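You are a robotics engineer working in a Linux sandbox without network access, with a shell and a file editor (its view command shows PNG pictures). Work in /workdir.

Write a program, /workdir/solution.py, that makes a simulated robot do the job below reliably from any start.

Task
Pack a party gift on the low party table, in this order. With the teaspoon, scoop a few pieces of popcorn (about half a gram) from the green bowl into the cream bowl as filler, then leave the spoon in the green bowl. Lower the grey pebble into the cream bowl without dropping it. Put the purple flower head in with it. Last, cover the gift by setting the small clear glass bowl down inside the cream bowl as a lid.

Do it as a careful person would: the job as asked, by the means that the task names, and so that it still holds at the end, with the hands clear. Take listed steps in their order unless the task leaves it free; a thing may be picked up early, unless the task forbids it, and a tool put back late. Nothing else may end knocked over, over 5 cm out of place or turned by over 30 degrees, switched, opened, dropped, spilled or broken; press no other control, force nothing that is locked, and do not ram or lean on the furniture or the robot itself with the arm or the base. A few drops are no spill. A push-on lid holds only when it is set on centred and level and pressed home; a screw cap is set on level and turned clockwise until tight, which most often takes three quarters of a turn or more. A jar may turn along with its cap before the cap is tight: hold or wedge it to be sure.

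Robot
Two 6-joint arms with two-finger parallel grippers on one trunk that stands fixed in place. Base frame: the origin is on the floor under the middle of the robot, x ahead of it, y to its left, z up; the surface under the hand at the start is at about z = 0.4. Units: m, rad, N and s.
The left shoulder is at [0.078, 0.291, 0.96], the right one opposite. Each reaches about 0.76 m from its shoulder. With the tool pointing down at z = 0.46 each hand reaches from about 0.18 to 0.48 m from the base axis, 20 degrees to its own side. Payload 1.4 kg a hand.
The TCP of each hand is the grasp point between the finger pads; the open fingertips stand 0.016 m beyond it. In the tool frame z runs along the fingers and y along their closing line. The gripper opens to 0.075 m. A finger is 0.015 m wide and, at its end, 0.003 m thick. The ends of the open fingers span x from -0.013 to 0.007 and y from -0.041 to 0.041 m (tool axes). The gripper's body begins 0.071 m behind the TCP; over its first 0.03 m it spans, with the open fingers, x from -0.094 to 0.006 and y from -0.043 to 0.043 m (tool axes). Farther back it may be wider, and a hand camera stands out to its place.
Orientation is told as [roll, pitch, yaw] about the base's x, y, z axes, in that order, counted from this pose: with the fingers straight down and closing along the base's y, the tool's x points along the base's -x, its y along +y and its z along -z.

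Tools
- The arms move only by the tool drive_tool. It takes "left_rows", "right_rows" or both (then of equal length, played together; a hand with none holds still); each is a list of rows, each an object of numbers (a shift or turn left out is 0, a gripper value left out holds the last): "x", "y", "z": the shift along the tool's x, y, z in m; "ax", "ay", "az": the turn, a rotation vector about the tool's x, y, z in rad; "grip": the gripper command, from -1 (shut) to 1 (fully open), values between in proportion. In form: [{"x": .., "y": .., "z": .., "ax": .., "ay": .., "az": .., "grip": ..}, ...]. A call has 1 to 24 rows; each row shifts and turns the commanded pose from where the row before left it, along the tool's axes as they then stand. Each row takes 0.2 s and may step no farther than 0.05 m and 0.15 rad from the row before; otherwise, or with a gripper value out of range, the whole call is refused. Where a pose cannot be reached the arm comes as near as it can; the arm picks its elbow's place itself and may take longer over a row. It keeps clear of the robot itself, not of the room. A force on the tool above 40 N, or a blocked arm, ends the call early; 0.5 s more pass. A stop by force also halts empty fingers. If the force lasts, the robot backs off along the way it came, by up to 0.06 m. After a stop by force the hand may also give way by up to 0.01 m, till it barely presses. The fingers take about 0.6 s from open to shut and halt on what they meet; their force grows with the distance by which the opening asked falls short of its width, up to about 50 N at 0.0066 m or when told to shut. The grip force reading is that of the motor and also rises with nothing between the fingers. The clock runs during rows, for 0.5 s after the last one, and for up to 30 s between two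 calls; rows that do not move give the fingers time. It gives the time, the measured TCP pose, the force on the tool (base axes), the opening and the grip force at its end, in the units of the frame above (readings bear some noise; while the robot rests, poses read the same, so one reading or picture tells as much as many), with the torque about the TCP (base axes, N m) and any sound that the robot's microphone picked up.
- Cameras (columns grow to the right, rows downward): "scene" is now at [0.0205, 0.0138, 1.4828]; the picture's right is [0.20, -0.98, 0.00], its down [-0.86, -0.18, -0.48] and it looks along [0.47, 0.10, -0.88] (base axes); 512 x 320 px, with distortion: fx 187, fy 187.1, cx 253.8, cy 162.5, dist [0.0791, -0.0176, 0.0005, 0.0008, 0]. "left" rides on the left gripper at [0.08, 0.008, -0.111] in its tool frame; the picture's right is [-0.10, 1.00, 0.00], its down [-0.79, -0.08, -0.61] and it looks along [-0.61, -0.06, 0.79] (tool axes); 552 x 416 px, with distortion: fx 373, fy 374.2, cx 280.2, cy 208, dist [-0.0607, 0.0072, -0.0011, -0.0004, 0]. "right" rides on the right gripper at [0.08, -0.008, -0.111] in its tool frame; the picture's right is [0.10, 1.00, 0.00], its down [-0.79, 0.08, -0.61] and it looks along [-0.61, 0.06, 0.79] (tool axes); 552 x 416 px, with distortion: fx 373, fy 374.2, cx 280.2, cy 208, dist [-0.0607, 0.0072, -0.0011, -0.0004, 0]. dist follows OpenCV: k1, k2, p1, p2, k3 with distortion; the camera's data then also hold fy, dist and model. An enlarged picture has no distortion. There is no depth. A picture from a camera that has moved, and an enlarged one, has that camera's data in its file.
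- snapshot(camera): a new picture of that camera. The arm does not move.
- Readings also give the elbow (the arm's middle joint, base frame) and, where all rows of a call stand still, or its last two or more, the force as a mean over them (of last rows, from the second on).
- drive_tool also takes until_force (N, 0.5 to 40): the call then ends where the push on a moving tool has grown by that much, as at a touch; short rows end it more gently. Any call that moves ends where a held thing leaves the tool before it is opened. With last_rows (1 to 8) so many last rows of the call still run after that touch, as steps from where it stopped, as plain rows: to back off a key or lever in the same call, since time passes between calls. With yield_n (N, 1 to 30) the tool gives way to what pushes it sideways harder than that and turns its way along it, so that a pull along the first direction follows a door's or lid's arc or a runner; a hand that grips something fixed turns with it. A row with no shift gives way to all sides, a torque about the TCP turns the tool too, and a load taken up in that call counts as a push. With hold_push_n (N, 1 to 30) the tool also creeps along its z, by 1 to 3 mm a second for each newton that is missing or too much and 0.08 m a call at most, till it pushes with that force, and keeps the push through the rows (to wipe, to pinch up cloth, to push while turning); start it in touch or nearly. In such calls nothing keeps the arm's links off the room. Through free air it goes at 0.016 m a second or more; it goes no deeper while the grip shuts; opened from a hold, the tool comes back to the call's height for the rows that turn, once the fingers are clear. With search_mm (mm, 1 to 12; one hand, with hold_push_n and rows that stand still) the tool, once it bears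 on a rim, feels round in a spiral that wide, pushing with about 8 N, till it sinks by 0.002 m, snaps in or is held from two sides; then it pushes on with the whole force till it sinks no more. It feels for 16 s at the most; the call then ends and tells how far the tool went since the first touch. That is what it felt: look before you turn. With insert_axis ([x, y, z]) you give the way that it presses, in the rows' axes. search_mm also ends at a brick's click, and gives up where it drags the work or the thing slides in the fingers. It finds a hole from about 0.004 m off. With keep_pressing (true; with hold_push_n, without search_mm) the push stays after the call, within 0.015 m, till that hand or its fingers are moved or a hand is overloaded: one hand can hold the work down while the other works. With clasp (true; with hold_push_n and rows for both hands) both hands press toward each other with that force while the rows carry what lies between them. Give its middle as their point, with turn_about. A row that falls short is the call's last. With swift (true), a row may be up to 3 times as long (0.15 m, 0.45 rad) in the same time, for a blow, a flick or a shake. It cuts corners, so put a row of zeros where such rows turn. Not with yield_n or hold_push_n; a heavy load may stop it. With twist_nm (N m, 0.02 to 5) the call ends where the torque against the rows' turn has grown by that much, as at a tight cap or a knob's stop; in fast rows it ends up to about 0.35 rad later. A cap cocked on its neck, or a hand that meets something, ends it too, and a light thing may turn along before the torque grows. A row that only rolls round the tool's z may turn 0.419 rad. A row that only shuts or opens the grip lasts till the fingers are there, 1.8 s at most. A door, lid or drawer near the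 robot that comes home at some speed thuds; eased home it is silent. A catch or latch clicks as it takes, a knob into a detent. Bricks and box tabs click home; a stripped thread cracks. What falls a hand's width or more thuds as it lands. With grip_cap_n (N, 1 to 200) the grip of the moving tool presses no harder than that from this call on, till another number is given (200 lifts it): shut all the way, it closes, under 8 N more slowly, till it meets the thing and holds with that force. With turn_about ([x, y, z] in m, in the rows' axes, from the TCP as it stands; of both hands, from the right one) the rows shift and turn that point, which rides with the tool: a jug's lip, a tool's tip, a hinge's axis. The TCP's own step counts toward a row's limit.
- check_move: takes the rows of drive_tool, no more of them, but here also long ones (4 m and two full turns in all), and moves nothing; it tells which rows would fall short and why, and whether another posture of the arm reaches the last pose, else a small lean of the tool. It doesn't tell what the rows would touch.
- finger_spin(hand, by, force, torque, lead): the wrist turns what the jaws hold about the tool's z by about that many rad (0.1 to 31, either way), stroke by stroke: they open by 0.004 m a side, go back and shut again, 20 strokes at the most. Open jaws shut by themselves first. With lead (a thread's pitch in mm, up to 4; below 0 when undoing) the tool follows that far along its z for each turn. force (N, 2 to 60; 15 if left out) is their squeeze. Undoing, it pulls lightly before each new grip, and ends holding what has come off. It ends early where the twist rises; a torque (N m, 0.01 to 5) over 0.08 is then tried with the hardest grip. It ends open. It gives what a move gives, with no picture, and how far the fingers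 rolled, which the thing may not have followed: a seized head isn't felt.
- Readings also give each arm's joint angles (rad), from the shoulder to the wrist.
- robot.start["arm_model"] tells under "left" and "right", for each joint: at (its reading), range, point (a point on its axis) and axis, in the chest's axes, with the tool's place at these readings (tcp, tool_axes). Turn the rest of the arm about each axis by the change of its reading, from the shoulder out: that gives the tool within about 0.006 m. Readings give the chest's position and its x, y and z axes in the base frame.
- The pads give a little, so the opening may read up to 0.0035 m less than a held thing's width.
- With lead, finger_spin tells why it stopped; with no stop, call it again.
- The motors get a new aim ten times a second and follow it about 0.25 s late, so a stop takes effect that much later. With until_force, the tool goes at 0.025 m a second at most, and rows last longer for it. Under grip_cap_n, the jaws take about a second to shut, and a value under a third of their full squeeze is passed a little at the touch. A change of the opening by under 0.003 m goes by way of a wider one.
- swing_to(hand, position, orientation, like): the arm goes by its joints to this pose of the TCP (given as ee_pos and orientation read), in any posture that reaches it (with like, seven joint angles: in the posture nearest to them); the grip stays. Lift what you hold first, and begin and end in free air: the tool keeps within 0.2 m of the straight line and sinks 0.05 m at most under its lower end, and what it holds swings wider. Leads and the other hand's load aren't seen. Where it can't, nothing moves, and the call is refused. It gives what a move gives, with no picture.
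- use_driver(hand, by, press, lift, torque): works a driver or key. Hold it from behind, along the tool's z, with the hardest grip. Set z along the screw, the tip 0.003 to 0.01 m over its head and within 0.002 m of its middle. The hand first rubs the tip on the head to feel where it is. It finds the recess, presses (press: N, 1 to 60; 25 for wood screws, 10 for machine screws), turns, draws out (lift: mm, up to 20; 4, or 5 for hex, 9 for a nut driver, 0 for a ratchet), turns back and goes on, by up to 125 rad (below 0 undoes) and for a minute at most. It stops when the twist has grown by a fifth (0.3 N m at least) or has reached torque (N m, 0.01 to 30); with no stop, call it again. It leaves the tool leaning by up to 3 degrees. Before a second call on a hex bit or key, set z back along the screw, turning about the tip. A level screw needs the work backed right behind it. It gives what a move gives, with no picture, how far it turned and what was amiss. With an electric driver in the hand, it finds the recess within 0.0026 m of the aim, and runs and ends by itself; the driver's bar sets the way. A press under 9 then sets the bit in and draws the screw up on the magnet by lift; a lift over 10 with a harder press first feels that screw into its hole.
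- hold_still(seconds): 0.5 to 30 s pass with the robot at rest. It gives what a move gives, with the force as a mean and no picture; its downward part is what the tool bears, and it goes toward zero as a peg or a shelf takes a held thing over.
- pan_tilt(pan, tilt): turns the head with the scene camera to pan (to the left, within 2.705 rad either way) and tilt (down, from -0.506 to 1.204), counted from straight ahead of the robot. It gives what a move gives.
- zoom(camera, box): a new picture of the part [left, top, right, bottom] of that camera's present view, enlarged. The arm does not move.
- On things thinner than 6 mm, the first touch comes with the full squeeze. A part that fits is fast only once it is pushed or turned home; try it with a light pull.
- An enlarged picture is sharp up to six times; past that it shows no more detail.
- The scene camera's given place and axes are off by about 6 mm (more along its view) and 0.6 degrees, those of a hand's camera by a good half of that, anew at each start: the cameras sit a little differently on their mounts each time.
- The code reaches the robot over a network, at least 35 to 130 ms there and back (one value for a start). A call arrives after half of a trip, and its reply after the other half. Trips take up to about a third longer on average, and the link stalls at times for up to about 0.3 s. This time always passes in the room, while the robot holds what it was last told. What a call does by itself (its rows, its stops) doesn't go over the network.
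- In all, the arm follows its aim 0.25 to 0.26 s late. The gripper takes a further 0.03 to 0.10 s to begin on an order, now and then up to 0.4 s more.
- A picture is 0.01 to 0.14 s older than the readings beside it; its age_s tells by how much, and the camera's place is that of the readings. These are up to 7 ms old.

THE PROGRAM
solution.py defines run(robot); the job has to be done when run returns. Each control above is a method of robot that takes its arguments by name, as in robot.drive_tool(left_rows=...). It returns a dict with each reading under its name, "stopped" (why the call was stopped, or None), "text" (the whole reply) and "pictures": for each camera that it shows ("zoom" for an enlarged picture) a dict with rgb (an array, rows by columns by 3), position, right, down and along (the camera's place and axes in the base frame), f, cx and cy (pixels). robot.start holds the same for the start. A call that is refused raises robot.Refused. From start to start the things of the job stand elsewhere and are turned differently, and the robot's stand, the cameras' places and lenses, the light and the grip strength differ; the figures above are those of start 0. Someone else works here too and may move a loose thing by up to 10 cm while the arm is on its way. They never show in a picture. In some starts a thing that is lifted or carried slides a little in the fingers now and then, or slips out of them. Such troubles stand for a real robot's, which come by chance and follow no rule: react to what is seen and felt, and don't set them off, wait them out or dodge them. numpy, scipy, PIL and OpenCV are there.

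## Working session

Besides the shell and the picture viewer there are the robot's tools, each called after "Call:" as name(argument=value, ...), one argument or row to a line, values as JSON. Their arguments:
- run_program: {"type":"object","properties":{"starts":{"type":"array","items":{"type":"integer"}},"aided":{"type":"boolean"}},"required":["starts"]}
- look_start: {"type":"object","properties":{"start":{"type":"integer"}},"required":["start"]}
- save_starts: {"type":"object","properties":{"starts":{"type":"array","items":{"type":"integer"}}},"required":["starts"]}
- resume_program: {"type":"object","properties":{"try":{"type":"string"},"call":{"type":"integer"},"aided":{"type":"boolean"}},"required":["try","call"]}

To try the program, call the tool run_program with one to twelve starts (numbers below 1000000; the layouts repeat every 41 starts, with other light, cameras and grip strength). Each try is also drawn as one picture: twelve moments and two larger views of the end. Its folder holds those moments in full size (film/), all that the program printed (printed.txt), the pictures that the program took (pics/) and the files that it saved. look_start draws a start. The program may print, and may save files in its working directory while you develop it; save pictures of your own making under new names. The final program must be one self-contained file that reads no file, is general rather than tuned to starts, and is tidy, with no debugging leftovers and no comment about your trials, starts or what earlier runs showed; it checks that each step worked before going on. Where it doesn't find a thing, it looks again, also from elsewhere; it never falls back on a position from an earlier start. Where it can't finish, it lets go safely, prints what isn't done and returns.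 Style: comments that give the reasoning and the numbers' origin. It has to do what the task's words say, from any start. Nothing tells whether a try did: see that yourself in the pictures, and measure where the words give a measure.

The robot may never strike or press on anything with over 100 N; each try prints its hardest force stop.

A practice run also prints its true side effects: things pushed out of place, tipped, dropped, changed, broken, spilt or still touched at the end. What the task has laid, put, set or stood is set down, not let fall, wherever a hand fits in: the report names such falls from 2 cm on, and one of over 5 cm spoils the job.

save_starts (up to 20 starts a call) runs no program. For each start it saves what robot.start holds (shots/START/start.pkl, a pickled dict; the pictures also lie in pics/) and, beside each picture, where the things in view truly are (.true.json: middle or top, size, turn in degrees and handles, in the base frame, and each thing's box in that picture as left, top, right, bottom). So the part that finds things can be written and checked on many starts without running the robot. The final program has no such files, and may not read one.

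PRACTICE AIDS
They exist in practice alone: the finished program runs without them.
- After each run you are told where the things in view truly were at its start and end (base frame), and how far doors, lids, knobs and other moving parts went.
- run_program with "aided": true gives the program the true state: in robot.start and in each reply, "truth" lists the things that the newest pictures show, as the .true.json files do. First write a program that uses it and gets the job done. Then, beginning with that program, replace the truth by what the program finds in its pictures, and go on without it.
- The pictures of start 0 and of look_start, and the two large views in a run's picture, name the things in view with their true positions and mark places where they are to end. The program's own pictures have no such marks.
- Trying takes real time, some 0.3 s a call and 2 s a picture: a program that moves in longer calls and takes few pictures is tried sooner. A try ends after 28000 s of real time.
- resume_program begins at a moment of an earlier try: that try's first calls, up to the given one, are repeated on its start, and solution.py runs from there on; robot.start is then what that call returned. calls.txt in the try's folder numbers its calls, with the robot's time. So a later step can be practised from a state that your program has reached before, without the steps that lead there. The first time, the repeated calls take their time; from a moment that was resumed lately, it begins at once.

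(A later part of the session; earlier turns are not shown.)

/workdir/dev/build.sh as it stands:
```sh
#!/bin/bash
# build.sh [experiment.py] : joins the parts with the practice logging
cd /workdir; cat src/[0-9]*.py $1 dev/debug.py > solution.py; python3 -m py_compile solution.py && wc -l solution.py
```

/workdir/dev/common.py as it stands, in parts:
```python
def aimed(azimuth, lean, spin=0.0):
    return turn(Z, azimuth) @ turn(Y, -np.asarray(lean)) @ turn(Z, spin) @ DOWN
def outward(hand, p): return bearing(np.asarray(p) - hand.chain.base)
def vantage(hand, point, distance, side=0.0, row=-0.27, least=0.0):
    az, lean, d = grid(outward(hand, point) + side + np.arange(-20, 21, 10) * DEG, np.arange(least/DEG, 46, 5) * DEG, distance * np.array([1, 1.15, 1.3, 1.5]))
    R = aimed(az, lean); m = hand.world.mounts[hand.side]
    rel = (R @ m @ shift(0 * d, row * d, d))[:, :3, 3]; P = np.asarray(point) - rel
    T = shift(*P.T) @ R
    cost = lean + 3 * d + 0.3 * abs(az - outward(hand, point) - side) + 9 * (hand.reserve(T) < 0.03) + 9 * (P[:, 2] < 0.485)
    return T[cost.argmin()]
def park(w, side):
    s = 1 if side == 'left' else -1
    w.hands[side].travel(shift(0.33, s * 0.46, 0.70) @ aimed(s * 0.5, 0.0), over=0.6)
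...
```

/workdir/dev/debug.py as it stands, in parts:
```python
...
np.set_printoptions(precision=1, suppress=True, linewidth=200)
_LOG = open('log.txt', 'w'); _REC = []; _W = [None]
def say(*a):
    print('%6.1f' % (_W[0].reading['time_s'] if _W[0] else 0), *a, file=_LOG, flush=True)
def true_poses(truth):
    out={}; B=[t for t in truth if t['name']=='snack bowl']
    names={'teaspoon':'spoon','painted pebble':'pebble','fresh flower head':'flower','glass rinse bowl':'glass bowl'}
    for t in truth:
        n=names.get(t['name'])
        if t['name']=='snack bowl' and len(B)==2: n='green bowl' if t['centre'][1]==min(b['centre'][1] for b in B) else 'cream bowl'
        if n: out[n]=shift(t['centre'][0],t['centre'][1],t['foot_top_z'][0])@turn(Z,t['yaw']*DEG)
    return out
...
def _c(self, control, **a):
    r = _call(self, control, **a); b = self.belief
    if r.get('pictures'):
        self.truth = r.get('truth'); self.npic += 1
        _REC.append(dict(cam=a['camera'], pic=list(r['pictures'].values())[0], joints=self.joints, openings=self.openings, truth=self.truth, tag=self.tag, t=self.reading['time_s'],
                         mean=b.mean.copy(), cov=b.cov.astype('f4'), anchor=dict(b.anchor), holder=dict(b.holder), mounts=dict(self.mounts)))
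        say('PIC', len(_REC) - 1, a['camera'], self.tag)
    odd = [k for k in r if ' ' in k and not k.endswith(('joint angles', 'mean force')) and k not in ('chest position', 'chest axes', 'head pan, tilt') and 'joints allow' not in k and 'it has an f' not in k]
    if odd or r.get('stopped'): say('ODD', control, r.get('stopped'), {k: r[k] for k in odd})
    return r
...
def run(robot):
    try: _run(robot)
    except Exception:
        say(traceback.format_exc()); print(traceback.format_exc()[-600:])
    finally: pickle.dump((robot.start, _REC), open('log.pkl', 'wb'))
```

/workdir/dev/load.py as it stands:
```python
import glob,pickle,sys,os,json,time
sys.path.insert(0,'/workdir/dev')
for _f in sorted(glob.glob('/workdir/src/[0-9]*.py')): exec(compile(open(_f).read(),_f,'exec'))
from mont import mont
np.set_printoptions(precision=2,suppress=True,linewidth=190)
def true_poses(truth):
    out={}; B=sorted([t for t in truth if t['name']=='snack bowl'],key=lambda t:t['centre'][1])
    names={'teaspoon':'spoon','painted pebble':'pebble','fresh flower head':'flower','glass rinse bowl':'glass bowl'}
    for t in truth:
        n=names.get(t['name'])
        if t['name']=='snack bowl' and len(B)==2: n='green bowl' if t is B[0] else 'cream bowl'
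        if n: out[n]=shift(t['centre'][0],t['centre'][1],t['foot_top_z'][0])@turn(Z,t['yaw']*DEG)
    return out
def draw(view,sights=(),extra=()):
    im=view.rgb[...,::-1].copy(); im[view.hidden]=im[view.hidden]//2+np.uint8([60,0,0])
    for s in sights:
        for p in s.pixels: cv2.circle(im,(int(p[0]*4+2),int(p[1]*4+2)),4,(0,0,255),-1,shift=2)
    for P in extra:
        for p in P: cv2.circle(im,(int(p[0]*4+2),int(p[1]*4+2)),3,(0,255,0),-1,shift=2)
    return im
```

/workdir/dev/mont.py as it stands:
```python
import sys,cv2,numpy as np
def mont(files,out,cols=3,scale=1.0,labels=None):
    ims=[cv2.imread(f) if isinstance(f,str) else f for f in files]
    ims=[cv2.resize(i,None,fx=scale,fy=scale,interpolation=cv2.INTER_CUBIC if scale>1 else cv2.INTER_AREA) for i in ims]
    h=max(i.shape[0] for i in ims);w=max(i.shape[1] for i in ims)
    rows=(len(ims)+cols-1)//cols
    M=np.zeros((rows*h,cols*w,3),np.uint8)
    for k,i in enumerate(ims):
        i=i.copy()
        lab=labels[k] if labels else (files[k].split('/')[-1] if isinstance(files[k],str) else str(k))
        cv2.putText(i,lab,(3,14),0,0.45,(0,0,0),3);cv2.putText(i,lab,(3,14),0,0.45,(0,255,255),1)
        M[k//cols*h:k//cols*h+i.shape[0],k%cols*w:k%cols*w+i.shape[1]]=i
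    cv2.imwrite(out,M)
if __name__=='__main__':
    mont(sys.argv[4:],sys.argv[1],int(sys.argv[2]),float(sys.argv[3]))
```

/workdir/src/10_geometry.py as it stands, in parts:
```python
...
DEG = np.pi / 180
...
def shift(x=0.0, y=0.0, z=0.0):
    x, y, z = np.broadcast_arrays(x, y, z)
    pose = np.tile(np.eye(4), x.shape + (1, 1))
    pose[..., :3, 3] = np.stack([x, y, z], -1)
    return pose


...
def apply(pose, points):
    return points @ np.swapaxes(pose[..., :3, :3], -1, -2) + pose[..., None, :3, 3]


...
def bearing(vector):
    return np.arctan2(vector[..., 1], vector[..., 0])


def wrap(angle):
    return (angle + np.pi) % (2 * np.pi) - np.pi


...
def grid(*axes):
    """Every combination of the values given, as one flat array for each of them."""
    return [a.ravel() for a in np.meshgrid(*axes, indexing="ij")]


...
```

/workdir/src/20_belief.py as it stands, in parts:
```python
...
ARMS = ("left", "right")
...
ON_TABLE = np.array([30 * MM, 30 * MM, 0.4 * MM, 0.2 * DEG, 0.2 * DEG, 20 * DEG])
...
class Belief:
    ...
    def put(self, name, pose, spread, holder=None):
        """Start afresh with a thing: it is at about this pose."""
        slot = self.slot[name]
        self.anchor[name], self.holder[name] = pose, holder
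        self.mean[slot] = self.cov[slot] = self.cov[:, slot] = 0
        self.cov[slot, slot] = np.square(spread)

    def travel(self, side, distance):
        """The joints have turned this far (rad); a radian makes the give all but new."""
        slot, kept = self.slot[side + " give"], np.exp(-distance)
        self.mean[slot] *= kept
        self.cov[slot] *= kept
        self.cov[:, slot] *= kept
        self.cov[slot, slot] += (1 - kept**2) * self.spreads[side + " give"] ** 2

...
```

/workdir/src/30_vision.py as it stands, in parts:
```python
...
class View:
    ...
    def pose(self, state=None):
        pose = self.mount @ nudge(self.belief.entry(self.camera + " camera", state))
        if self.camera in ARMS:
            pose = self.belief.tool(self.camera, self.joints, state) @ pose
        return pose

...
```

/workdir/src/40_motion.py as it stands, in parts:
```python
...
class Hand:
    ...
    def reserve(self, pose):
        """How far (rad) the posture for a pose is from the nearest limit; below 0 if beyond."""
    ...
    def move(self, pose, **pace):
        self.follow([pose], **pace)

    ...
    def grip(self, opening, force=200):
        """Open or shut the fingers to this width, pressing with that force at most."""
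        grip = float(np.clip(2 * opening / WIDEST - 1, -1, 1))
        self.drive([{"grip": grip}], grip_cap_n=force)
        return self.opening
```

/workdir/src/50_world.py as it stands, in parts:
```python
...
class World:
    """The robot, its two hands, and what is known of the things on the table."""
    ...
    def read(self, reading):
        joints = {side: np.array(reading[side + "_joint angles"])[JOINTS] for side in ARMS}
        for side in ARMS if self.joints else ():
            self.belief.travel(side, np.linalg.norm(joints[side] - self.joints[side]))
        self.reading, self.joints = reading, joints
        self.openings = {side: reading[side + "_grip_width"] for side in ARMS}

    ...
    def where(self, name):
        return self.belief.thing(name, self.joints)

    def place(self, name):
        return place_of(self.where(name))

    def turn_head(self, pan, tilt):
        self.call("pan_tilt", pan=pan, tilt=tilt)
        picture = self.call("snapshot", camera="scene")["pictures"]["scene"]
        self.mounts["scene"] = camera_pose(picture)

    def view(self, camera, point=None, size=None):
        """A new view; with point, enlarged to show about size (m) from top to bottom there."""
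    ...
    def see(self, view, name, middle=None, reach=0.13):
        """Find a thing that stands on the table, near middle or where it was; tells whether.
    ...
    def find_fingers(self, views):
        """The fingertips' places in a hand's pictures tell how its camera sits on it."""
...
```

View /tmp/m.png

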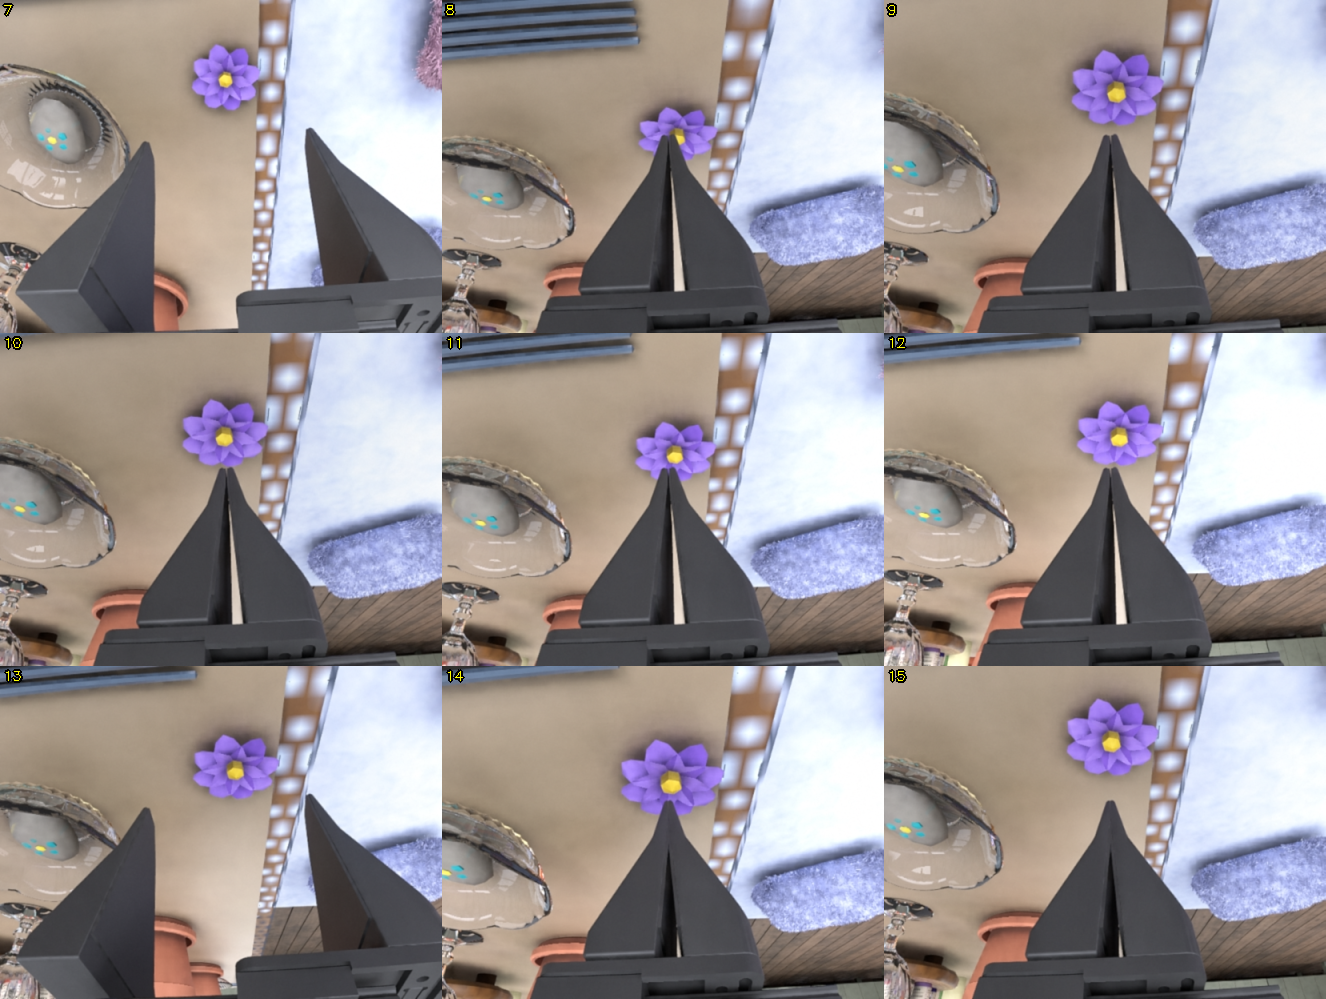

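```bash
cd /workdir && cat > /tmp/a.py <<'E'
exec(open('/workdir/dev/load.py').read())
for f in ['005_start0','005_start2','005_start5','006_start13']:
    d=pickle.load(open(f'/workdir/runs/{f}/log.pkl','rb'))
    print(f,type(d),len(d), type(d[0]), type(d[1]))
    R=d[1] if isinstance(d,tuple) else d
    print(len(R),R[1].keys() if isinstance(R[1],dict) else [type(x) for x in R[1]])
E
python3 /tmp/a.py | cut -c1-400; cat dev/exp1.py dev/exp2.py | cut -c1-200; ls runs/005_start0/pics | wc -l;  ls runs/006_start13/pics | wc -l
```

```text
005_start0 <class 'tuple'> 2 <class 'dict'> <class 'list'>
96 [<class 'str'>, <class 'str'>, <class 'str'>, <class 'dict'>, <class 'dict'>, <class 'list'>]
005_start2 <class 'tuple'> 2 <class 'dict'> <class 'list'>
96 [<class 'str'>, <class 'str'>, <class 'str'>, <class 'dict'>, <class 'dict'>, <class 'list'>]
005_start5 <class 'tuple'> 2 <class 'dict'> <class 'list'>
96 [<class 'str'>, <class 'str'>, <class 'str'>, <class 'dict'>, <class 'dict'>, <class 'list'>]
006_start13 <class 'tuple'> 2 <class 'dict'> <class 'list'>
55 [<class 'str'>, <class 'dict'>, <class 'dict'>]
def run(robot):
    b=Bot(robot); T=robot.start['truth']; rng=np.random.default_rng(0)
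    green,cream=[np.array(t['centre']) for t in find(T,'snack bowl')]; glass=np.array(find(T,'glass rinse bowl')[0]['centre'])
    b.go(left=(np.array([.33,.45,.72]),tool(0,0)),right=(np.array([.33,-.5,.72]),tool(0,0)))
    b.r=robot.pan_tilt(pan=0.0,tilt=1.15)
    pic=b.snap('scene')
    for P in (green,cream,glass,find(T,'teaspoon')[0]['centre']):
        u,v=proj(pic,P); b.zoom('scene',[u-40,v-25,u+40,v+25])
    mid={'right':(green+cream)/2,'left':(cream+glass)/2}
    for h in ('right','left'):
        k=b.kin[h]; n=0
        home=b.cmd[h]
        while n<14:
            az=np.arctan2(mid[h][1]-k.P[0,1],mid[h][0]-k.P[0,0])
            R=rv(np.r_[rng.normal(0,.15,2),0])@tool(az+rng.normal(0,.2),rng.uniform(-.3,.5),rng.choice([0,0,1,-1])*rng.uniform(.5,1.6))
            look=R@np.array([-0.42,0,0.9]); look/=np.linalg.norm(look)
            cam=mid[h]-look*rng.uniform(.27,.38); p=cam-R@np.array([.08,0,-.111])
            if p[2]<0.52 or cam[2]<0.58 or k.margin(p,R)<.1 or p[0]>.52: continue
            if any(k.margin(b.cmd[h][0]+(p-b.cmd[h][0])*a,b.cmd[h][1]@rv(a*lg(b.cmd[h][1].T@R)))<.05 for a in np.linspace(0,1,10)): continue
            n+=1
            b.go(**{h:(p,R)}); b.snap(h)
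            print('   q cmd',np.round(k.ik(p,R),3),'dq',np.round(np.array(b.r[h+'_joint angles'])-k.ik(p,R),3))
            if n in(3,9):
                for d in ([.01,0,0],[-.01,0,0],[0,.01,0],[0,-.01,0]):
                    b.go(**{h:(p+d,R)}); b.snap(h,'small')
        b.go(**{h:home})
    b.save()
def run(robot):
    b=Bot2(robot); T=robot.start['truth']; rad=np.radians
    green,cream=[np.array(t['centre']) for t in find(T,'snack bowl')]; glass=np.array(find(T,'glass rinse bowl')[0]['centre'])
    sp=np.array(find(T,'teaspoon')[0]['centre']); fl=np.array(find(T,'fresh flower head')[0]['centre'])
    b.r=robot.pan_tilt(pan=0.0,tilt=1.15)
    # side view of a gripper
    b.mv('left',[.33,.3,.72],tool(0,0)); b.mv('right',[.36,-.3,.72],tool(0,0))
    b.mv('right',[.40,-.15,.80],Rx(rad(70))@DOWN); b.zoom_at('scene',b.meas('right')[0]-b.meas('right')[1]@[0,0,.09],70,'grip')
    b.mv('right',[.36,-.35,.62],tool(0,0))
    b.mv('right',[.46,-.32,.55],tool(0,rad(-5)) if 0 else tool(0,rad(5))); b.zoom_at('right',sp,130,'spoon top')
    b.mv('right',[.36,-.30,.55],tool(0,rad(35))); b.mv('right',[.36,-.30,.435],tool(0,rad(38))); b.mv('right',[.36,-.30,.435],tool(0,rad(38))); b.zoom_at('right',sp,140,'spoon side')
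    b.mv('right',[.36,-.27,.435],tool(0,rad(10)),grip=-1)
    for z in (.43,.426,.422,.418,.414,.410,.406,.402): b.mv('right',[.36,-.27,z],tool(0,rad(10)),learn=False)
    b.mv('right',[.36,-.27,.45],tool(0,rad(10)))
    say('until force'); b.mv('right',[.36,-.27,.39],tool(0,rad(10)),step=.005,kw={'until_force':4}); say(b.meas('right')[0])
    b.r=robot.hold_still(seconds=1); say(b.meas('right')[0],b.r['right_ft_force'])
    b.cmd['right']=b.meas('right'); b.mv('right',[.36,-.27,.46],tool(0,rad(10)),comp=False,learn=False); b.mv('right',[.36,-.27,.44],tool(0,rad(10)),comp=False,learn=False)
    b.mv('right',[.36,-.27,.6],tool(0,rad(10)),grip=1); b.snap('right','open')
    for g in (.2,-.4,-1):
        b.r=robot.drive_tool(right_rows=[{'grip':g}]); b.snap('right','g'); say(g,b.r['time_s'],b.r['right_grip_width'],b.r['right_gripper_force'])
    # left
    b.mv('left',[.32,.25,.55],tool(-.1,rad(35))); b.mv('left',[.32,.25,.45],tool(-.1,rad(38))); b.mv('left',[.32,.25,.45],tool(-.1,rad(38))); b.zoom_at('left',glass,140,'glass side')
    b.mv('left',[.33,.25,.52],tool(-.1,rad(10))); b.mv('left',[.43,.24,.52],tool(-.1,rad(5))); b.zoom_at('left',glass,170,'glass top')
    b.mv('left',[.46,.34,.52],tool(0,rad(38))); b.mv('left',[.46,.34,.44],tool(0,rad(38))); b.zoom_at('left',fl,90,'flower side')
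    b.mv('left',[.46,.34,.52],tool(0,rad(42)))
    k=b.kin['left']
    for q4 in (.60,.66,.70):
        q=np.array([.02,2.059,0,q4,-.41,np.pi/2,0]); b.mv('left',*k.fk(q),comp=False,learn=False); say(b.q('left'),b.meas('left')[0])
    for q2 in (2.08,2.10,2.059):
        q=np.array([.02,q2,0,.66,-.41,np.pi/2,0]); b.mv('left',*k.fk(q),comp=False,learn=False); say(b.q('left'),b.meas('left')[0],b.r['text'][:100])
    b.snap('left','far')
    b.mv('left',[.46,.34,.55],tool(0,rad(30)),comp=False,learn=False); b.mv('left',[.46,.34,.53],tool(0,rad(30)),comp=False,learn=False)
    b.save()
104
40
```

```bash
cd /workdir && python3 - <<'E'
s=open('dev/debug.py').read()
s=s.replace("_REC = []; _W","_REC = []; _DRV = []; _W")
s=s.replace("    if r.get('pictures'):\n","    if control == 'drive_tool': _DRV.append((a, self.joints, {k: v for k, v in r.items() if k.endswith(('_pos', 'orientation', 'force', 'time_s', 'stopped', 'width'))}))\n    if r.get('pictures'):\n")
s=s.replace("pickle.dump((robot.start, _REC), open('log.pkl', 'wb'))","pickle.dump((robot.start, _REC), open('log.pkl', 'wb')); pickle.dump(_DRV, open('drv.pkl', 'wb'))")
open('dev/debug.py','w').write(s)
E
cat > dev/exp4.py <<'E'
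def run(robot):
    w = World(robot)
    for s in ARMS: park(w, s)
    w.turn_head(0.0, 1.15)
    w.tag = 'survey'; v = w.view('scene', [.46, -0.02, .42], .55); TP = true_poses(w.truth)
    for n, T in TP.items(): w.belief.put(n, T, ON_TABLE * [.3, .3, 1, 1, 1, .1])
    for y in (-.26, 0, .26):
        v = w.view('scene', [.47, y, .41], .36)
        for n in ('green bowl', 'cream bowl'): w.see(v, n)
    for n in ('spoon', 'pebble', 'flower', 'green bowl'):
        w.tag = 'close ' + n; w.view('scene', w.place(n), .2)
    rng = np.random.default_rng(int(w.place('spoon')[0] * 1e5))
    for s, things in (('right', ['spoon', 'green bowl']), ('left', ['flower', 'pebble'])):
        h = w.hands[s]; V = []; n0 = 'green bowl' if s == 'right' else 'cream bowl'; sg = 1 if s == 'right' else -1; w.tag = 'cal'
        for d, sd, least in ((.33, 0, 0), (.25, -sg * .3, 25 * DEG)):
            h.travel(vantage(h, w.place(n0) + [0, 0, .05], d, sd, least=least)); V.append(w.view(s))
            for n in ('green bowl', 'cream bowl'): w.see(V[-1], n)
        w.find_fingers(V)
        for n in things:
            w.tag = n
            for d, sd, least in ((.3, 0, 0), (.2, rng.uniform(-.6, .6), 20 * DEG)):
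                h.travel(vantage(h, w.place(n), d, sd, least=least)); v = w.view(s)
                for m in ('green bowl', 'cream bowl'): w.see(v, m)
            if n in ('green bowl',): w.view(s, w.place(n), .12)
            if n == 'flower':
                P = h.pose()
                for k in range(10):
                    h.move(shift(*rng.normal(0, 1, 3) * rng.choice([.002, .005, .012])) @ shift(-.01, 0, .02) @ P, step=.01)
            if n == 'pebble':
                p = w.place(n); h.grip(.056); G = shift(*p + [0, 0, .015]) @ aimed(0, 30 * DEG) @ shift(z=-.07)
                if h.reserve(G) > 0: h.travel(G); w.view(s)
            if n == 'spoon':
                S = w.where('spoon'); p = apply(S, np.array([[-.018, 0, .045]]))[0]; az = bearing(S[:3, 0])
                a, l, sp = grid(az + np.array([0, np.pi]), np.arange(-10, 41, 5) * DEG, [0.0]); G = shift(*p) @ aimed(a, l); G2 = shift(*p) @ aimed(outward(h, p), l, wrap(a - outward(h, p)))
                G = np.r_[G, G2]; r = h.reserve(G); say('reserve', r.max(), r.argmax())
                if r.max() > 0:
                    k = np.argmax(np.minimum(r, .05) + .001 * np.r_[l, l - 1]); h.grip(.04); h.travel(G[k], over=.52); w.view(s); h.travel(shift(z=.08) @ h.pose()); h.grip(.075)
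        park(w, s)
E
dev/build.sh "dev/common.py dev/exp4.py"
```

```text
1003 solution.py
```

Call:
run_program(
  starts=[1,3,8,11,13,15,22,29],
  aided=true,
)

```text
start 1: the program ran to its end; ended at 69 s after 57 calls; force stops 0; side effects: none; picture: runs/008_start1/film.png
truly, at the start (base frame, m): teaspoon middle [0.399, -0.395, 0.407], turned -110.0 degrees; snack bowl middle [0.418, -0.198, 0.431], turned -73.0 degrees; snack bowl middle [0.379, -0.019, 0.431], turned 94.0 degrees; painted pebble middle [0.491, 0.139, 0.416], turned 180.0 degrees; fresh flower head middle [0.613, 0.217, 0.406], turned -63.0 degrees; glass rinse bowl middle [0.49, 0.14, 0.42], turned 180.0 degrees; fine paint brush middle [0.371, 0.171, 0.403], turned -1.0 degrees; fine paint brush middle [0.363, 0.169, 0.403], turned -1.0 degrees; fine paint brush middle [0.378, 0.173, 0.403], turned 0.0 degrees; fine paint brush middle [0.385, 0.175, 0.403], turned 0.0 degrees; fine paint brush middle [0.392, 0.177, 0.403], turned 0.0 degrees; fine paint brush middle [0.356, 0.177, 0.403], turned -1.0 degrees; fine paint brush middle [0.349, 0.175, 0.403], turned -1.0 degrees; glass goblet middle [0.688, -0.001, 0.49], turned 100.0 degrees; flameless candle middle [0.723, -0.166, 0.473], turned -30.0 degrees; flip lid middle [0.81, -0.208, 0.548], turned to -0.0 degrees (shut 0.0, open 150.0)
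truly, at the end (base frame, m): teaspoon middle [0.399, -0.395, 0.407], turned -110.0 degrees; snack bowl middle [0.418, -0.198, 0.431], turned -73.0 degrees; snack bowl middle [0.379, -0.019, 0.431], turned 94.0 degrees; painted pebble middle [0.491, 0.139, 0.416], turned 180.0 degrees; fresh flower head middle [0.613, 0.217, 0.406], turned -63.0 degrees; glass rinse bowl middle [0.49, 0.14, 0.42], turned 180.0 degrees; fine paint brush middle [0.356, 0.177, 0.403], turned -1.0 degrees; fine paint brush middle [0.349, 0.175, 0.403], turned -1.0 degrees; fine paint brush middle [0.392, 0.177, 0.403], turned 0.0 degrees; fine paint brush middle [0.385, 0.175, 0.403], turned 0.0 degrees; fine paint brush middle [0.378, 0.173, 0.403], turned 0.0 degrees; fine paint brush middle [0.371, 0.171, 0.403], turned -1.0 degrees; fine paint brush middle [0.363, 0.169, 0.403], turned -1.0 degrees
truly, parts that move: flip lid turns from 0 (shut) to 150 (open) degrees: -0 at the start, -0 to -0 on the way, -0 at the end; flip lid turns from 0 (shut) to 150 (open) degrees: -0 at the start, -0 to -0 on the way, -0 at the end; flip lid turns from 0 (shut) to 150 (open) degrees: -0 at the start, -0 to -0 on the way, -0 at the end; candle switch slides from 0 (shut) to 9 (open) mm: 9 at the start, 9 to 9 on the way, 9 at the end

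start 3: the program ran to its end; ended at 61 s after 57 calls; force stops 0; side effects: none; picture: runs/008_start3/film.png
truly, at the start (base frame, m): teaspoon middle [0.52, -0.312, 0.407], turned 179.0 degrees; snack bowl middle [0.415, -0.146, 0.431], turned -5.0 degrees; snack bowl middle [0.45, 0.03, 0.431], turned -180.0 degrees; painted pebble middle [0.491, 0.19, 0.416], turned 180.0 degrees; fresh flower head middle [0.556, 0.299, 0.406], turned 169.0 degrees; glass rinse bowl middle [0.49, 0.19, 0.42], turned 180.0 degrees; fine paint brush middle [0.363, 0.22, 0.403], turned -1.0 degrees; fine paint brush middle [0.371, 0.222, 0.403], turned -1.0 degrees; fine paint brush middle [0.378, 0.224, 0.403], turned 0.0 degrees; fine paint brush middle [0.385, 0.226, 0.403], turned 0.0 degrees; fine paint brush middle [0.349, 0.226, 0.403], turned -1.0 degrees; fine paint brush middle [0.356, 0.228, 0.403], turned -1.0 degrees; fine paint brush middle [0.392, 0.228, 0.403], turned 0.0 degrees; flameless candle middle [0.723, -0.116, 0.473], turned -30.0 degrees; glass goblet middle [0.688, 0.049, 0.49], turned 100.0 degrees; candle switch middle [0.709, -0.141, 0.424], slid to 0.009 (shut 0.0, open 0.009)
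truly, at the end (base frame, m): teaspoon middle [0.52, -0.312, 0.407], turned 179.0 degrees; snack bowl middle [0.415, -0.146, 0.431], turned -5.0 degrees; snack bowl middle [0.45, 0.03, 0.431], turned -180.0 degrees; painted pebble middle [0.491, 0.19, 0.416], turned 180.0 degrees; fresh flower head middle [0.556, 0.299, 0.406], turned 169.0 degrees; glass rinse bowl middle [0.49, 0.19, 0.42], turned 180.0 degrees; fine paint brush middle [0.356, 0.228, 0.403], turned -1.0 degrees; fine paint brush middle [0.349, 0.226, 0.403], turned -1.0 degrees; fine paint brush middle [0.392, 0.228, 0.403], turned 0.0 degrees; fine paint brush middle [0.385, 0.226, 0.403], turned 0.0 degrees; fine paint brush middle [0.378, 0.224, 0.403], turned 0.0 degrees; fine paint brush middle [0.371, 0.222, 0.403], turned -1.0 degrees; fine paint brush middle [0.363, 0.22, 0.403], turned -1.0 degrees
truly, parts that move: candle switch slides from 0 (shut) to 9 (open) mm: 9 at the start, 9 to 9 on the way, 9 at the end; flip lid turns from 0 (shut) to 150 (open) degrees: -0 at the start, -0 to -0 on the way, -0 at the end; flip lid turns from 0 (shut) to 150 (open) degrees: -0 at the start, -0 to -0 on the way, -0 at the end

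start 8: the program ran to its end; ended at 60 s after 57 calls; force stops 0; side effects: none; picture: runs/008_start8/film.png
truly, at the start (base frame, m): teaspoon middle [0.505, -0.333, 0.407], turned 51.0 degrees; snack bowl middle [0.433, -0.155, 0.431], turned -7.0 degrees; snack bowl middle [0.45, 0.03, 0.431], turned -180.0 degrees; painted pebble middle [0.491, 0.19, 0.416], turned 180.0 degrees; fresh flower head middle [0.592, 0.248, 0.406], turned -6.0 degrees; glass rinse bowl middle [0.49, 0.19, 0.42], turned 180.0 degrees; fine paint brush middle [0.363, 0.22, 0.403], turned -1.0 degrees; fine paint brush middle [0.371, 0.222, 0.403], turned -1.0 degrees; fine paint brush middle [0.378, 0.224, 0.403], turned 0.0 degrees; fine paint brush middle [0.385, 0.226, 0.403], turned 0.0 degrees; fine paint brush middle [0.392, 0.228, 0.403], turned 0.0 degrees; fine paint brush middle [0.349, 0.226, 0.403], turned -1.0 degrees; fine paint brush middle [0.356, 0.228, 0.403], turned -1.0 degrees; glass goblet middle [0.688, 0.049, 0.49], turned 100.0 degrees
truly, at the end (base frame, m): teaspoon middle [0.505, -0.333, 0.407], turned 51.0 degrees; snack bowl middle [0.433, -0.155, 0.431], turned -7.0 degrees; snack bowl middle [0.45, 0.03, 0.431], turned -180.0 degrees; painted pebble middle [0.491, 0.19, 0.416], turned 180.0 degrees; fresh flower head middle [0.592, 0.248, 0.406], turned -6.0 degrees; glass rinse bowl middle [0.49, 0.19, 0.42], turned 180.0 degrees; fine paint brush middle [0.356, 0.228, 0.403], turned -1.0 degrees; fine paint brush middle [0.349, 0.226, 0.403], turned -1.0 degrees; fine paint brush middle [0.385, 0.226, 0.403], turned 0.0 degrees; fine paint brush middle [0.392, 0.228, 0.403], turned 0.0 degrees; fine paint brush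 middle [0.378, 0.224, 0.403], turned 0.0 degrees; fine paint brush middle [0.371, 0.222, 0.403], turned -1.0 degrees; fine paint brush middle [0.363, 0.22, 0.403], turned -1.0 degrees
truly, parts that move: candle switch slides from 0 (shut) to 9 (open) mm: 9 at the start, 9 to 9 on the way, 9 at the end; flip lid turns from 0 (shut) to 150 (open) degrees: -0 at the start, -0 to -0 on the way, -0 at the end

start 11: the program ran to its end; ended at 68 s after 58 calls; force stops 0; side effects: none; picture: runs/008_start11/film.png
truly, at the start (base frame, m): teaspoon middle [0.545, -0.272, 0.407], turned -78.0 degrees; snack bowl middle [0.426, -0.154, 0.431], turned 83.0 degrees; snack bowl middle [0.421, 0.03, 0.431], turned -95.0 degrees; painted pebble middle [0.491, 0.19, 0.416], turned 180.0 degrees; fresh flower head middle [0.482, 0.327, 0.406], turned 53.0 degrees; glass rinse bowl middle [0.49, 0.19, 0.42], turned 180.0 degrees; fine paint brush middle [0.392, 0.228, 0.403], turned 0.0 degrees; fine paint brush middle [0.385, 0.226, 0.403], turned 0.0 degrees; fine paint brush middle [0.378, 0.224, 0.403], turned 0.0 degrees; fine paint brush middle [0.371, 0.222, 0.403], turned -1.0 degrees; fine paint brush middle [0.363, 0.22, 0.403], turned -1.0 degrees; fine paint brush middle [0.356, 0.228, 0.403], turned -1.0 degrees; fine paint brush middle [0.349, 0.226, 0.403], turned -1.0 degrees; glass goblet middle [0.688, 0.049, 0.49], turned 100.0 degrees; large clay pot middle [0.767, 0.193, 0.476], turned 33.0 degrees; large clay saucer middle [0.767, 0.193, 0.411], turned -67.0 degrees
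truly, at the end (base frame, m): teaspoon middle [0.545, -0.272, 0.407], turned -78.0 degrees; snack bowl middle [0.426, -0.154, 0.431], turned 83.0 degrees; snack bowl middle [0.421, 0.03, 0.431], turned -95.0 degrees; painted pebble middle [0.491, 0.19, 0.416], turned 180.0 degrees; fresh flower head middle [0.482, 0.327, 0.406], turned 53.0 degrees; glass rinse bowl middle [0.49, 0.19, 0.42], turned 180.0 degrees; fine paint brush middle [0.356, 0.228, 0.403], turned -1.0 degrees; fine paint brush middle [0.349, 0.226, 0.403], turned -1.0 degrees; fine paint brush middle [0.392, 0.228, 0.403], turned 0.0 degrees; fine paint brush middle [0.385, 0.226, 0.403], turned 0.0 degrees; fine paint brush middle [0.378, 0.224, 0.403], turned 0.0 degrees; fine paint brush middle [0.371, 0.222, 0.403], turned -1.0 degrees; fine paint brush middle [0.363, 0.22, 0.403], turned -1.0 degrees
truly, parts that move: candle switch slides from 0 (shut) to 9 (open) mm: 9 at the start, 9 to 9 on the way, 9 at the end; flip lid turns from 0 (shut) to 150 (open) degrees: -0 at the start, -0 to -0 on the way, -0 at the end; flip lid turns from 0 (shut) to 150 (open) degrees: -0 at the start, -0 to -0 on the way, -0 at the end; flip lid turns from 0 (shut) to 150 (open) degrees: -0 at the start, -0 to -0 on the way, -0 at the end; flip lid turns from 0 (shut) to 150 (open) degrees: -0 at the start, -0 to -0 on the way, -0 at the end; flip lid turns from 0 (shut) to 150 (open) degrees: -0 at the start, -0 to -0 on the way, -0 at the end

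start 13: the program ran to its end; ended at 67 s after 57 calls; force stops 0; side effects: none; picture: runs/008_start13/film.png
truly, at the start (base frame, m): teaspoon middle [0.472, -0.313, 0.407], turned -79.0 degrees; snack bowl middle [0.33, -0.1, 0.431], turned -23.0 degrees; snack bowl middle [0.363, 0.084, 0.431], turned -89.0 degrees; painted pebble middle [0.441, 0.24, 0.416], turned 180.0 degrees; fresh flower head middle [0.552, 0.308, 0.406], turned 92.0 degrees; glass rinse bowl middle [0.44, 0.24, 0.42], turned 180.0 degrees; fine paint brush middle [0.342, 0.278, 0.403], turned 0.0 degrees; fine paint brush middle [0.335, 0.276, 0.403], turned 0.0 degrees; fine paint brush middle [0.328, 0.274, 0.403], turned 0.0 degrees; fine paint brush middle [0.321, 0.272, 0.403], turned -1.0 degrees; fine paint brush middle [0.313, 0.27, 0.403], turned -1.0 degrees; fine paint brush middle [0.306, 0.278, 0.403], turned -1.0 degrees; fine paint brush middle [0.299, 0.276, 0.403], turned -1.0 degrees; glass goblet middle [0.638, 0.099, 0.49], turned 100.0 degrees; large clay pot middle [0.717, 0.243, 0.476], turned 33.0 degrees; flameless candle middle [0.673, -0.066, 0.473], turned -30.0 degrees
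truly, at the end (base frame, m): teaspoon middle [0.472, -0.313, 0.407], turned -79.0 degrees; snack bowl middle [0.33, -0.1, 0.431], turned -23.0 degrees; snack bowl middle [0.363, 0.084, 0.431], turned -89.0 degrees; painted pebble middle [0.441, 0.24, 0.416], turned 180.0 degrees; fresh flower head middle [0.552, 0.308, 0.406], turned 92.0 degrees; glass rinse bowl middle [0.44, 0.24, 0.42], turned 180.0 degrees; fine paint brush middle [0.342, 0.278, 0.403], turned 0.0 degrees; fine paint brush middle [0.306, 0.278, 0.403], turned -1.0 degrees; fine paint brush middle [0.335, 0.276, 0.403], turned 0.0 degrees; fine paint brush middle [0.328, 0.274, 0.403], turned 0.0 degrees; fine paint brush middle [0.299, 0.276, 0.403], turned -1.0 degrees; fine paint brush middle [0.321, 0.272, 0.403], turned -1.0 degrees; fine paint brush middle [0.313, 0.27, 0.403], turned -1.0 degrees
truly, parts that move: candle switch slides from 0 (shut) to 9 (open) mm: 9 at the start, 9 to 9 on the way, 9 at the end; flip lid turns from 0 (shut) to 150 (open) degrees: -0 at the start, -0 to -0 on the way, -0 at the end

start 15: the program ran to its end; ended at 59 s after 52 calls; force stops 0; side effects: none; picture: runs/008_start15/film.png
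truly, at the start (base frame, m): teaspoon middle [0.613, -0.235, 0.407], turned 174.0 degrees; snack bowl middle [0.453, -0.099, 0.431], turned -112.0 degrees; snack bowl middle [0.5, 0.08, 0.431], turned 180.0 degrees; painted pebble middle [0.542, 0.239, 0.416], turned 180.0 degrees; fresh flower head middle [0.544, 0.368, 0.406], turned -147.0 degrees; glass rinse bowl middle [0.54, 0.24, 0.42], turned 180.0 degrees; fine paint brush middle [0.435, 0.275, 0.403], turned 0.0 degrees; fine paint brush middle [0.442, 0.277, 0.403], turned 0.0 degrees; fine paint brush middle [0.428, 0.273, 0.403], turned 0.0 degrees; fine paint brush middle [0.421, 0.271, 0.403], turned -1.0 degrees; fine paint brush middle [0.413, 0.269, 0.403], turned -1.0 degrees; fine paint brush middle [0.406, 0.277, 0.403], turned -1.0 degrees; fine paint brush middle [0.399, 0.275, 0.403], turned -1.0 degrees; glass goblet middle [0.738, 0.099, 0.49], turned 100.0 degrees; large clay pot middle [0.817, 0.243, 0.476], turned 33.0 degrees
truly, at the end (base frame, m): teaspoon middle [0.613, -0.235, 0.407], turned 174.0 degrees; snack bowl middle [0.453, -0.099, 0.431], turned -112.0 degrees; snack bowl middle [0.5, 0.08, 0.431], turned 180.0 degrees; painted pebble middle [0.542, 0.239, 0.416], turned 180.0 degrees; fresh flower head middle [0.544, 0.368, 0.406], turned -147.0 degrees; glass rinse bowl middle [0.54, 0.24, 0.42], turned 180.0 degrees; fine paint brush middle [0.399, 0.275, 0.403], turned -1.0 degrees; fine paint brush middle [0.406, 0.277, 0.403], turned -1.0 degrees; fine paint brush middle [0.413, 0.269, 0.403], turned -1.0 degrees; fine paint brush middle [0.421, 0.271, 0.403], turned -1.0 degrees; fine paint brush middle [0.428, 0.273, 0.403], turned 0.0 degrees; fine paint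 brush middle [0.435, 0.275, 0.403], turned 0.0 degrees; fine paint brush middle [0.442, 0.277, 0.403], turned 0.0 degrees
truly, parts that move: candle switch slides from 0 (shut) to 9 (open) mm: 9 at the start, 9 to 9 on the way, 9 at the end; flip lid turns from 0 (shut) to 150 (open) degrees: -0 at the start, -0 to -0 on the way, -0 at the end; flip lid turns from 0 (shut) to 150 (open) degrees: -0 at the start, -0 to -0 on the way, -0 at the end; flip lid turns from 0 (shut) to 150 (open) degrees: -0 at the start, -0 to -0 on the way, -0 at the end; end table drawer slides from 0 (shut) to 280 (open) mm: 0 at the start, 0 to 0 on the way, 0 at the end

start 22: the program ran to its end; ended at 66 s after 57 calls; force stops 0; side effects: none; picture: runs/008_start22/film.png
truly, at the start (base frame, m): teaspoon middle [0.364, -0.273, 0.407], turned -31.0 degrees; snack bowl middle [0.44, -0.13, 0.431], turned 180.0 degrees; snack bowl middle [0.461, 0.032, 0.431], turned -87.0 degrees; painted pebble middle [0.492, 0.189, 0.416], turned 180.0 degrees; fresh flower head middle [0.564, 0.31, 0.406], turned 110.0 degrees; glass rinse bowl middle [0.49, 0.19, 0.42], turned 180.0 degrees; fine paint brush middle [0.378, 0.223, 0.403], turned 0.0 degrees; fine paint brush middle [0.385, 0.225, 0.403], turned 0.0 degrees; fine paint brush middle [0.371, 0.221, 0.403], turned -1.0 degrees; fine paint brush middle [0.392, 0.227, 0.403], turned 0.0 degrees; fine paint brush middle [0.363, 0.219, 0.403], turned -1.0 degrees; fine paint brush middle [0.356, 0.227, 0.403], turned -1.0 degrees; fine paint brush middle [0.349, 0.225, 0.403], turned -1.0 degrees; flameless candle middle [0.723, -0.116, 0.473], turned -30.0 degrees; candle switch middle [0.709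, -0.142, 0.424], slid to 0.009 (shut 0.0, open 0.009); glass goblet middle [0.688, 0.049, 0.49], turned 100.0 degrees
truly, at the end (base frame, m): teaspoon middle [0.364, -0.273, 0.407], turned -31.0 degrees; snack bowl middle [0.44, -0.13, 0.431], turned 180.0 degrees; snack bowl middle [0.461, 0.032, 0.431], turned -87.0 degrees; painted pebble middle [0.492, 0.189, 0.416], turned 180.0 degrees; fresh flower head middle [0.564, 0.31, 0.406], turned 110.0 degrees; glass rinse bowl middle [0.49, 0.19, 0.42], turned 180.0 degrees; fine paint brush middle [0.356, 0.227, 0.403], turned -1.0 degrees; fine paint brush middle [0.349, 0.225, 0.403], turned -1.0 degrees; fine paint brush middle [0.392, 0.227, 0.403], turned 0.0 degrees; fine paint brush middle [0.385, 0.225, 0.403], turned 0.0 degrees; fine paint brush middle [0.378, 0.223, 0.403], turned 0.0 degrees; fine paint brush middle [0.371, 0.221, 0.403], turned -1.0 degrees; fine paint brush middle [0.363, 0.219, 0.403], turned -1.0 degrees
truly, parts that move: candle switch slides from 0 (shut) to 9 (open) mm: 9 at the start, 9 to 9 on the way, 9 at the end

start 29: the program ran to its end; ended at 72 s after 58 calls; force stops 0; side effects: none; picture: runs/008_start29/film.png
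truly, at the start (base frame, m): teaspoon middle [0.54, -0.282, 0.407], turned 92.0 degrees; snack bowl middle [0.388, -0.154, 0.431], turned -106.0 degrees; snack bowl middle [0.387, 0.034, 0.431], turned -82.0 degrees; painted pebble middle [0.442, 0.189, 0.416], turned 180.0 degrees; fresh flower head middle [0.552, 0.223, 0.406], turned -82.0 degrees; glass rinse bowl middle [0.44, 0.19, 0.42], turned 180.0 degrees; fine paint brush middle [0.342, 0.227, 0.403], turned 0.0 degrees; fine paint brush middle [0.335, 0.225, 0.403], turned 0.0 degrees; fine paint brush middle [0.328, 0.223, 0.403], turned 0.0 degrees; fine paint brush middle [0.321, 0.221, 0.403], turned -1.0 degrees; fine paint brush middle [0.313, 0.219, 0.403], turned -1.0 degrees; fine paint brush middle [0.306, 0.227, 0.403], turned -1.0 degrees; fine paint brush middle [0.299, 0.225, 0.403], turned -1.0 degrees; flameless candle middle [0.673, -0.116, 0.473], turned -30.0 degrees; flip lid middle [0.76, -0.158, 0.548], turned to -0.0 degrees (shut 0.0, open 150.0); flip lid middle [0.766, -0.192, 0.548], turned to -0.0 degrees (shut 0.0, open 150.0)
truly, at the end (base frame, m): teaspoon middle [0.595, -0.34, 0.407], turned 91.0 degrees; snack bowl middle [0.388, -0.154, 0.431], turned -106.0 degrees; snack bowl middle [0.387, 0.034, 0.431], turned -82.0 degrees; painted pebble middle [0.442, 0.189, 0.416], turned 180.0 degrees; fresh flower head middle [0.552, 0.223, 0.406], turned -82.0 degrees; glass rinse bowl middle [0.44, 0.19, 0.42], turned 180.0 degrees; fine paint brush middle [0.342, 0.227, 0.403], turned 0.0 degrees; fine paint brush middle [0.335, 0.225, 0.403], turned 0.0 degrees; fine paint brush middle [0.306, 0.227, 0.403], turned -1.0 degrees; fine paint brush middle [0.328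, 0.223, 0.403], turned 0.0 degrees; fine paint brush middle [0.299, 0.225, 0.403], turned -1.0 degrees; fine paint brush middle [0.321, 0.221, 0.403], turned -1.0 degrees; fine paint brush middle [0.313, 0.219, 0.403], turned -1.0 degrees
truly, parts that move: flip lid turns from 0 (shut) to 150 (open) degrees: -0 at the start, -0 to -0 on the way, -0 at the end; flip lid turns from 0 (shut) to 150 (open) degrees: -0 at the start, -0 to -0 on the way, -0 at the end; candle switch slides from 0 (shut) to 9 (open) mm: 9 at the start, 9 to 9 on the way, 9 at the end; flip lid turns from 0 (shut) to 150 (open) degrees: -0 at the start, -0 to -0 on the way, -0 at the end; flip lid turns from 0 (shut) to 150 (open) degrees: -0 at the start, -0 to -0 on the way, -0 at the end; flip lid turns from 0 (shut) to 150 (open) degrees: -0 at the start, -0 to -0 on the way, -0 at the end; flip lid turns from 0 (shut) to 150 (open) degrees: -0 at the start, -0 to -0 on the way, -0 at the end
```

```bash
cd /workdir && grep -h "PIC" runs/008_start29/log.txt | awk '{printf "%s:%s:%s%s ",$3,$4,$5,$6}'; echo; cat > /tmp/a.py <<'E'
exec(open('/workdir/dev/load.py').read())
ims=[];lab=[]
for s in (1,3,13,29):
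    st,R=pickle.load(open(f'/workdir/runs/008_start{s}/log.pkl','rb'))
    for i,r in enumerate(R):
        if r['tag'] in('spoon','close spoon'): ims.append(cv2.resize(r['pic']['rgb'][...,::-1],(440,330))); lab.append(f'{s}:{i}')
mont(ims,'/tmp/m.png',4,0.85,lab)
E
python3 /tmp/a.py
```

```text
0:scene: 1:scene:survey 2:scene:survey 3:scene:survey 4:scene:survey 5:scene:closespoon 6:scene:closepebble 7:scene:closeflower 8:scene:closegreen 9:right:cal 10:right:cal 11:right:spoon 12:right:spoon 13:right:spoon 14:right:greenbowl 15:right:greenbowl 16:right:greenbowl 17:left:cal 18:left:cal 19:left:flower 20:left:flower 21:left:pebble 22:left:pebble 23:left:pebble 
```

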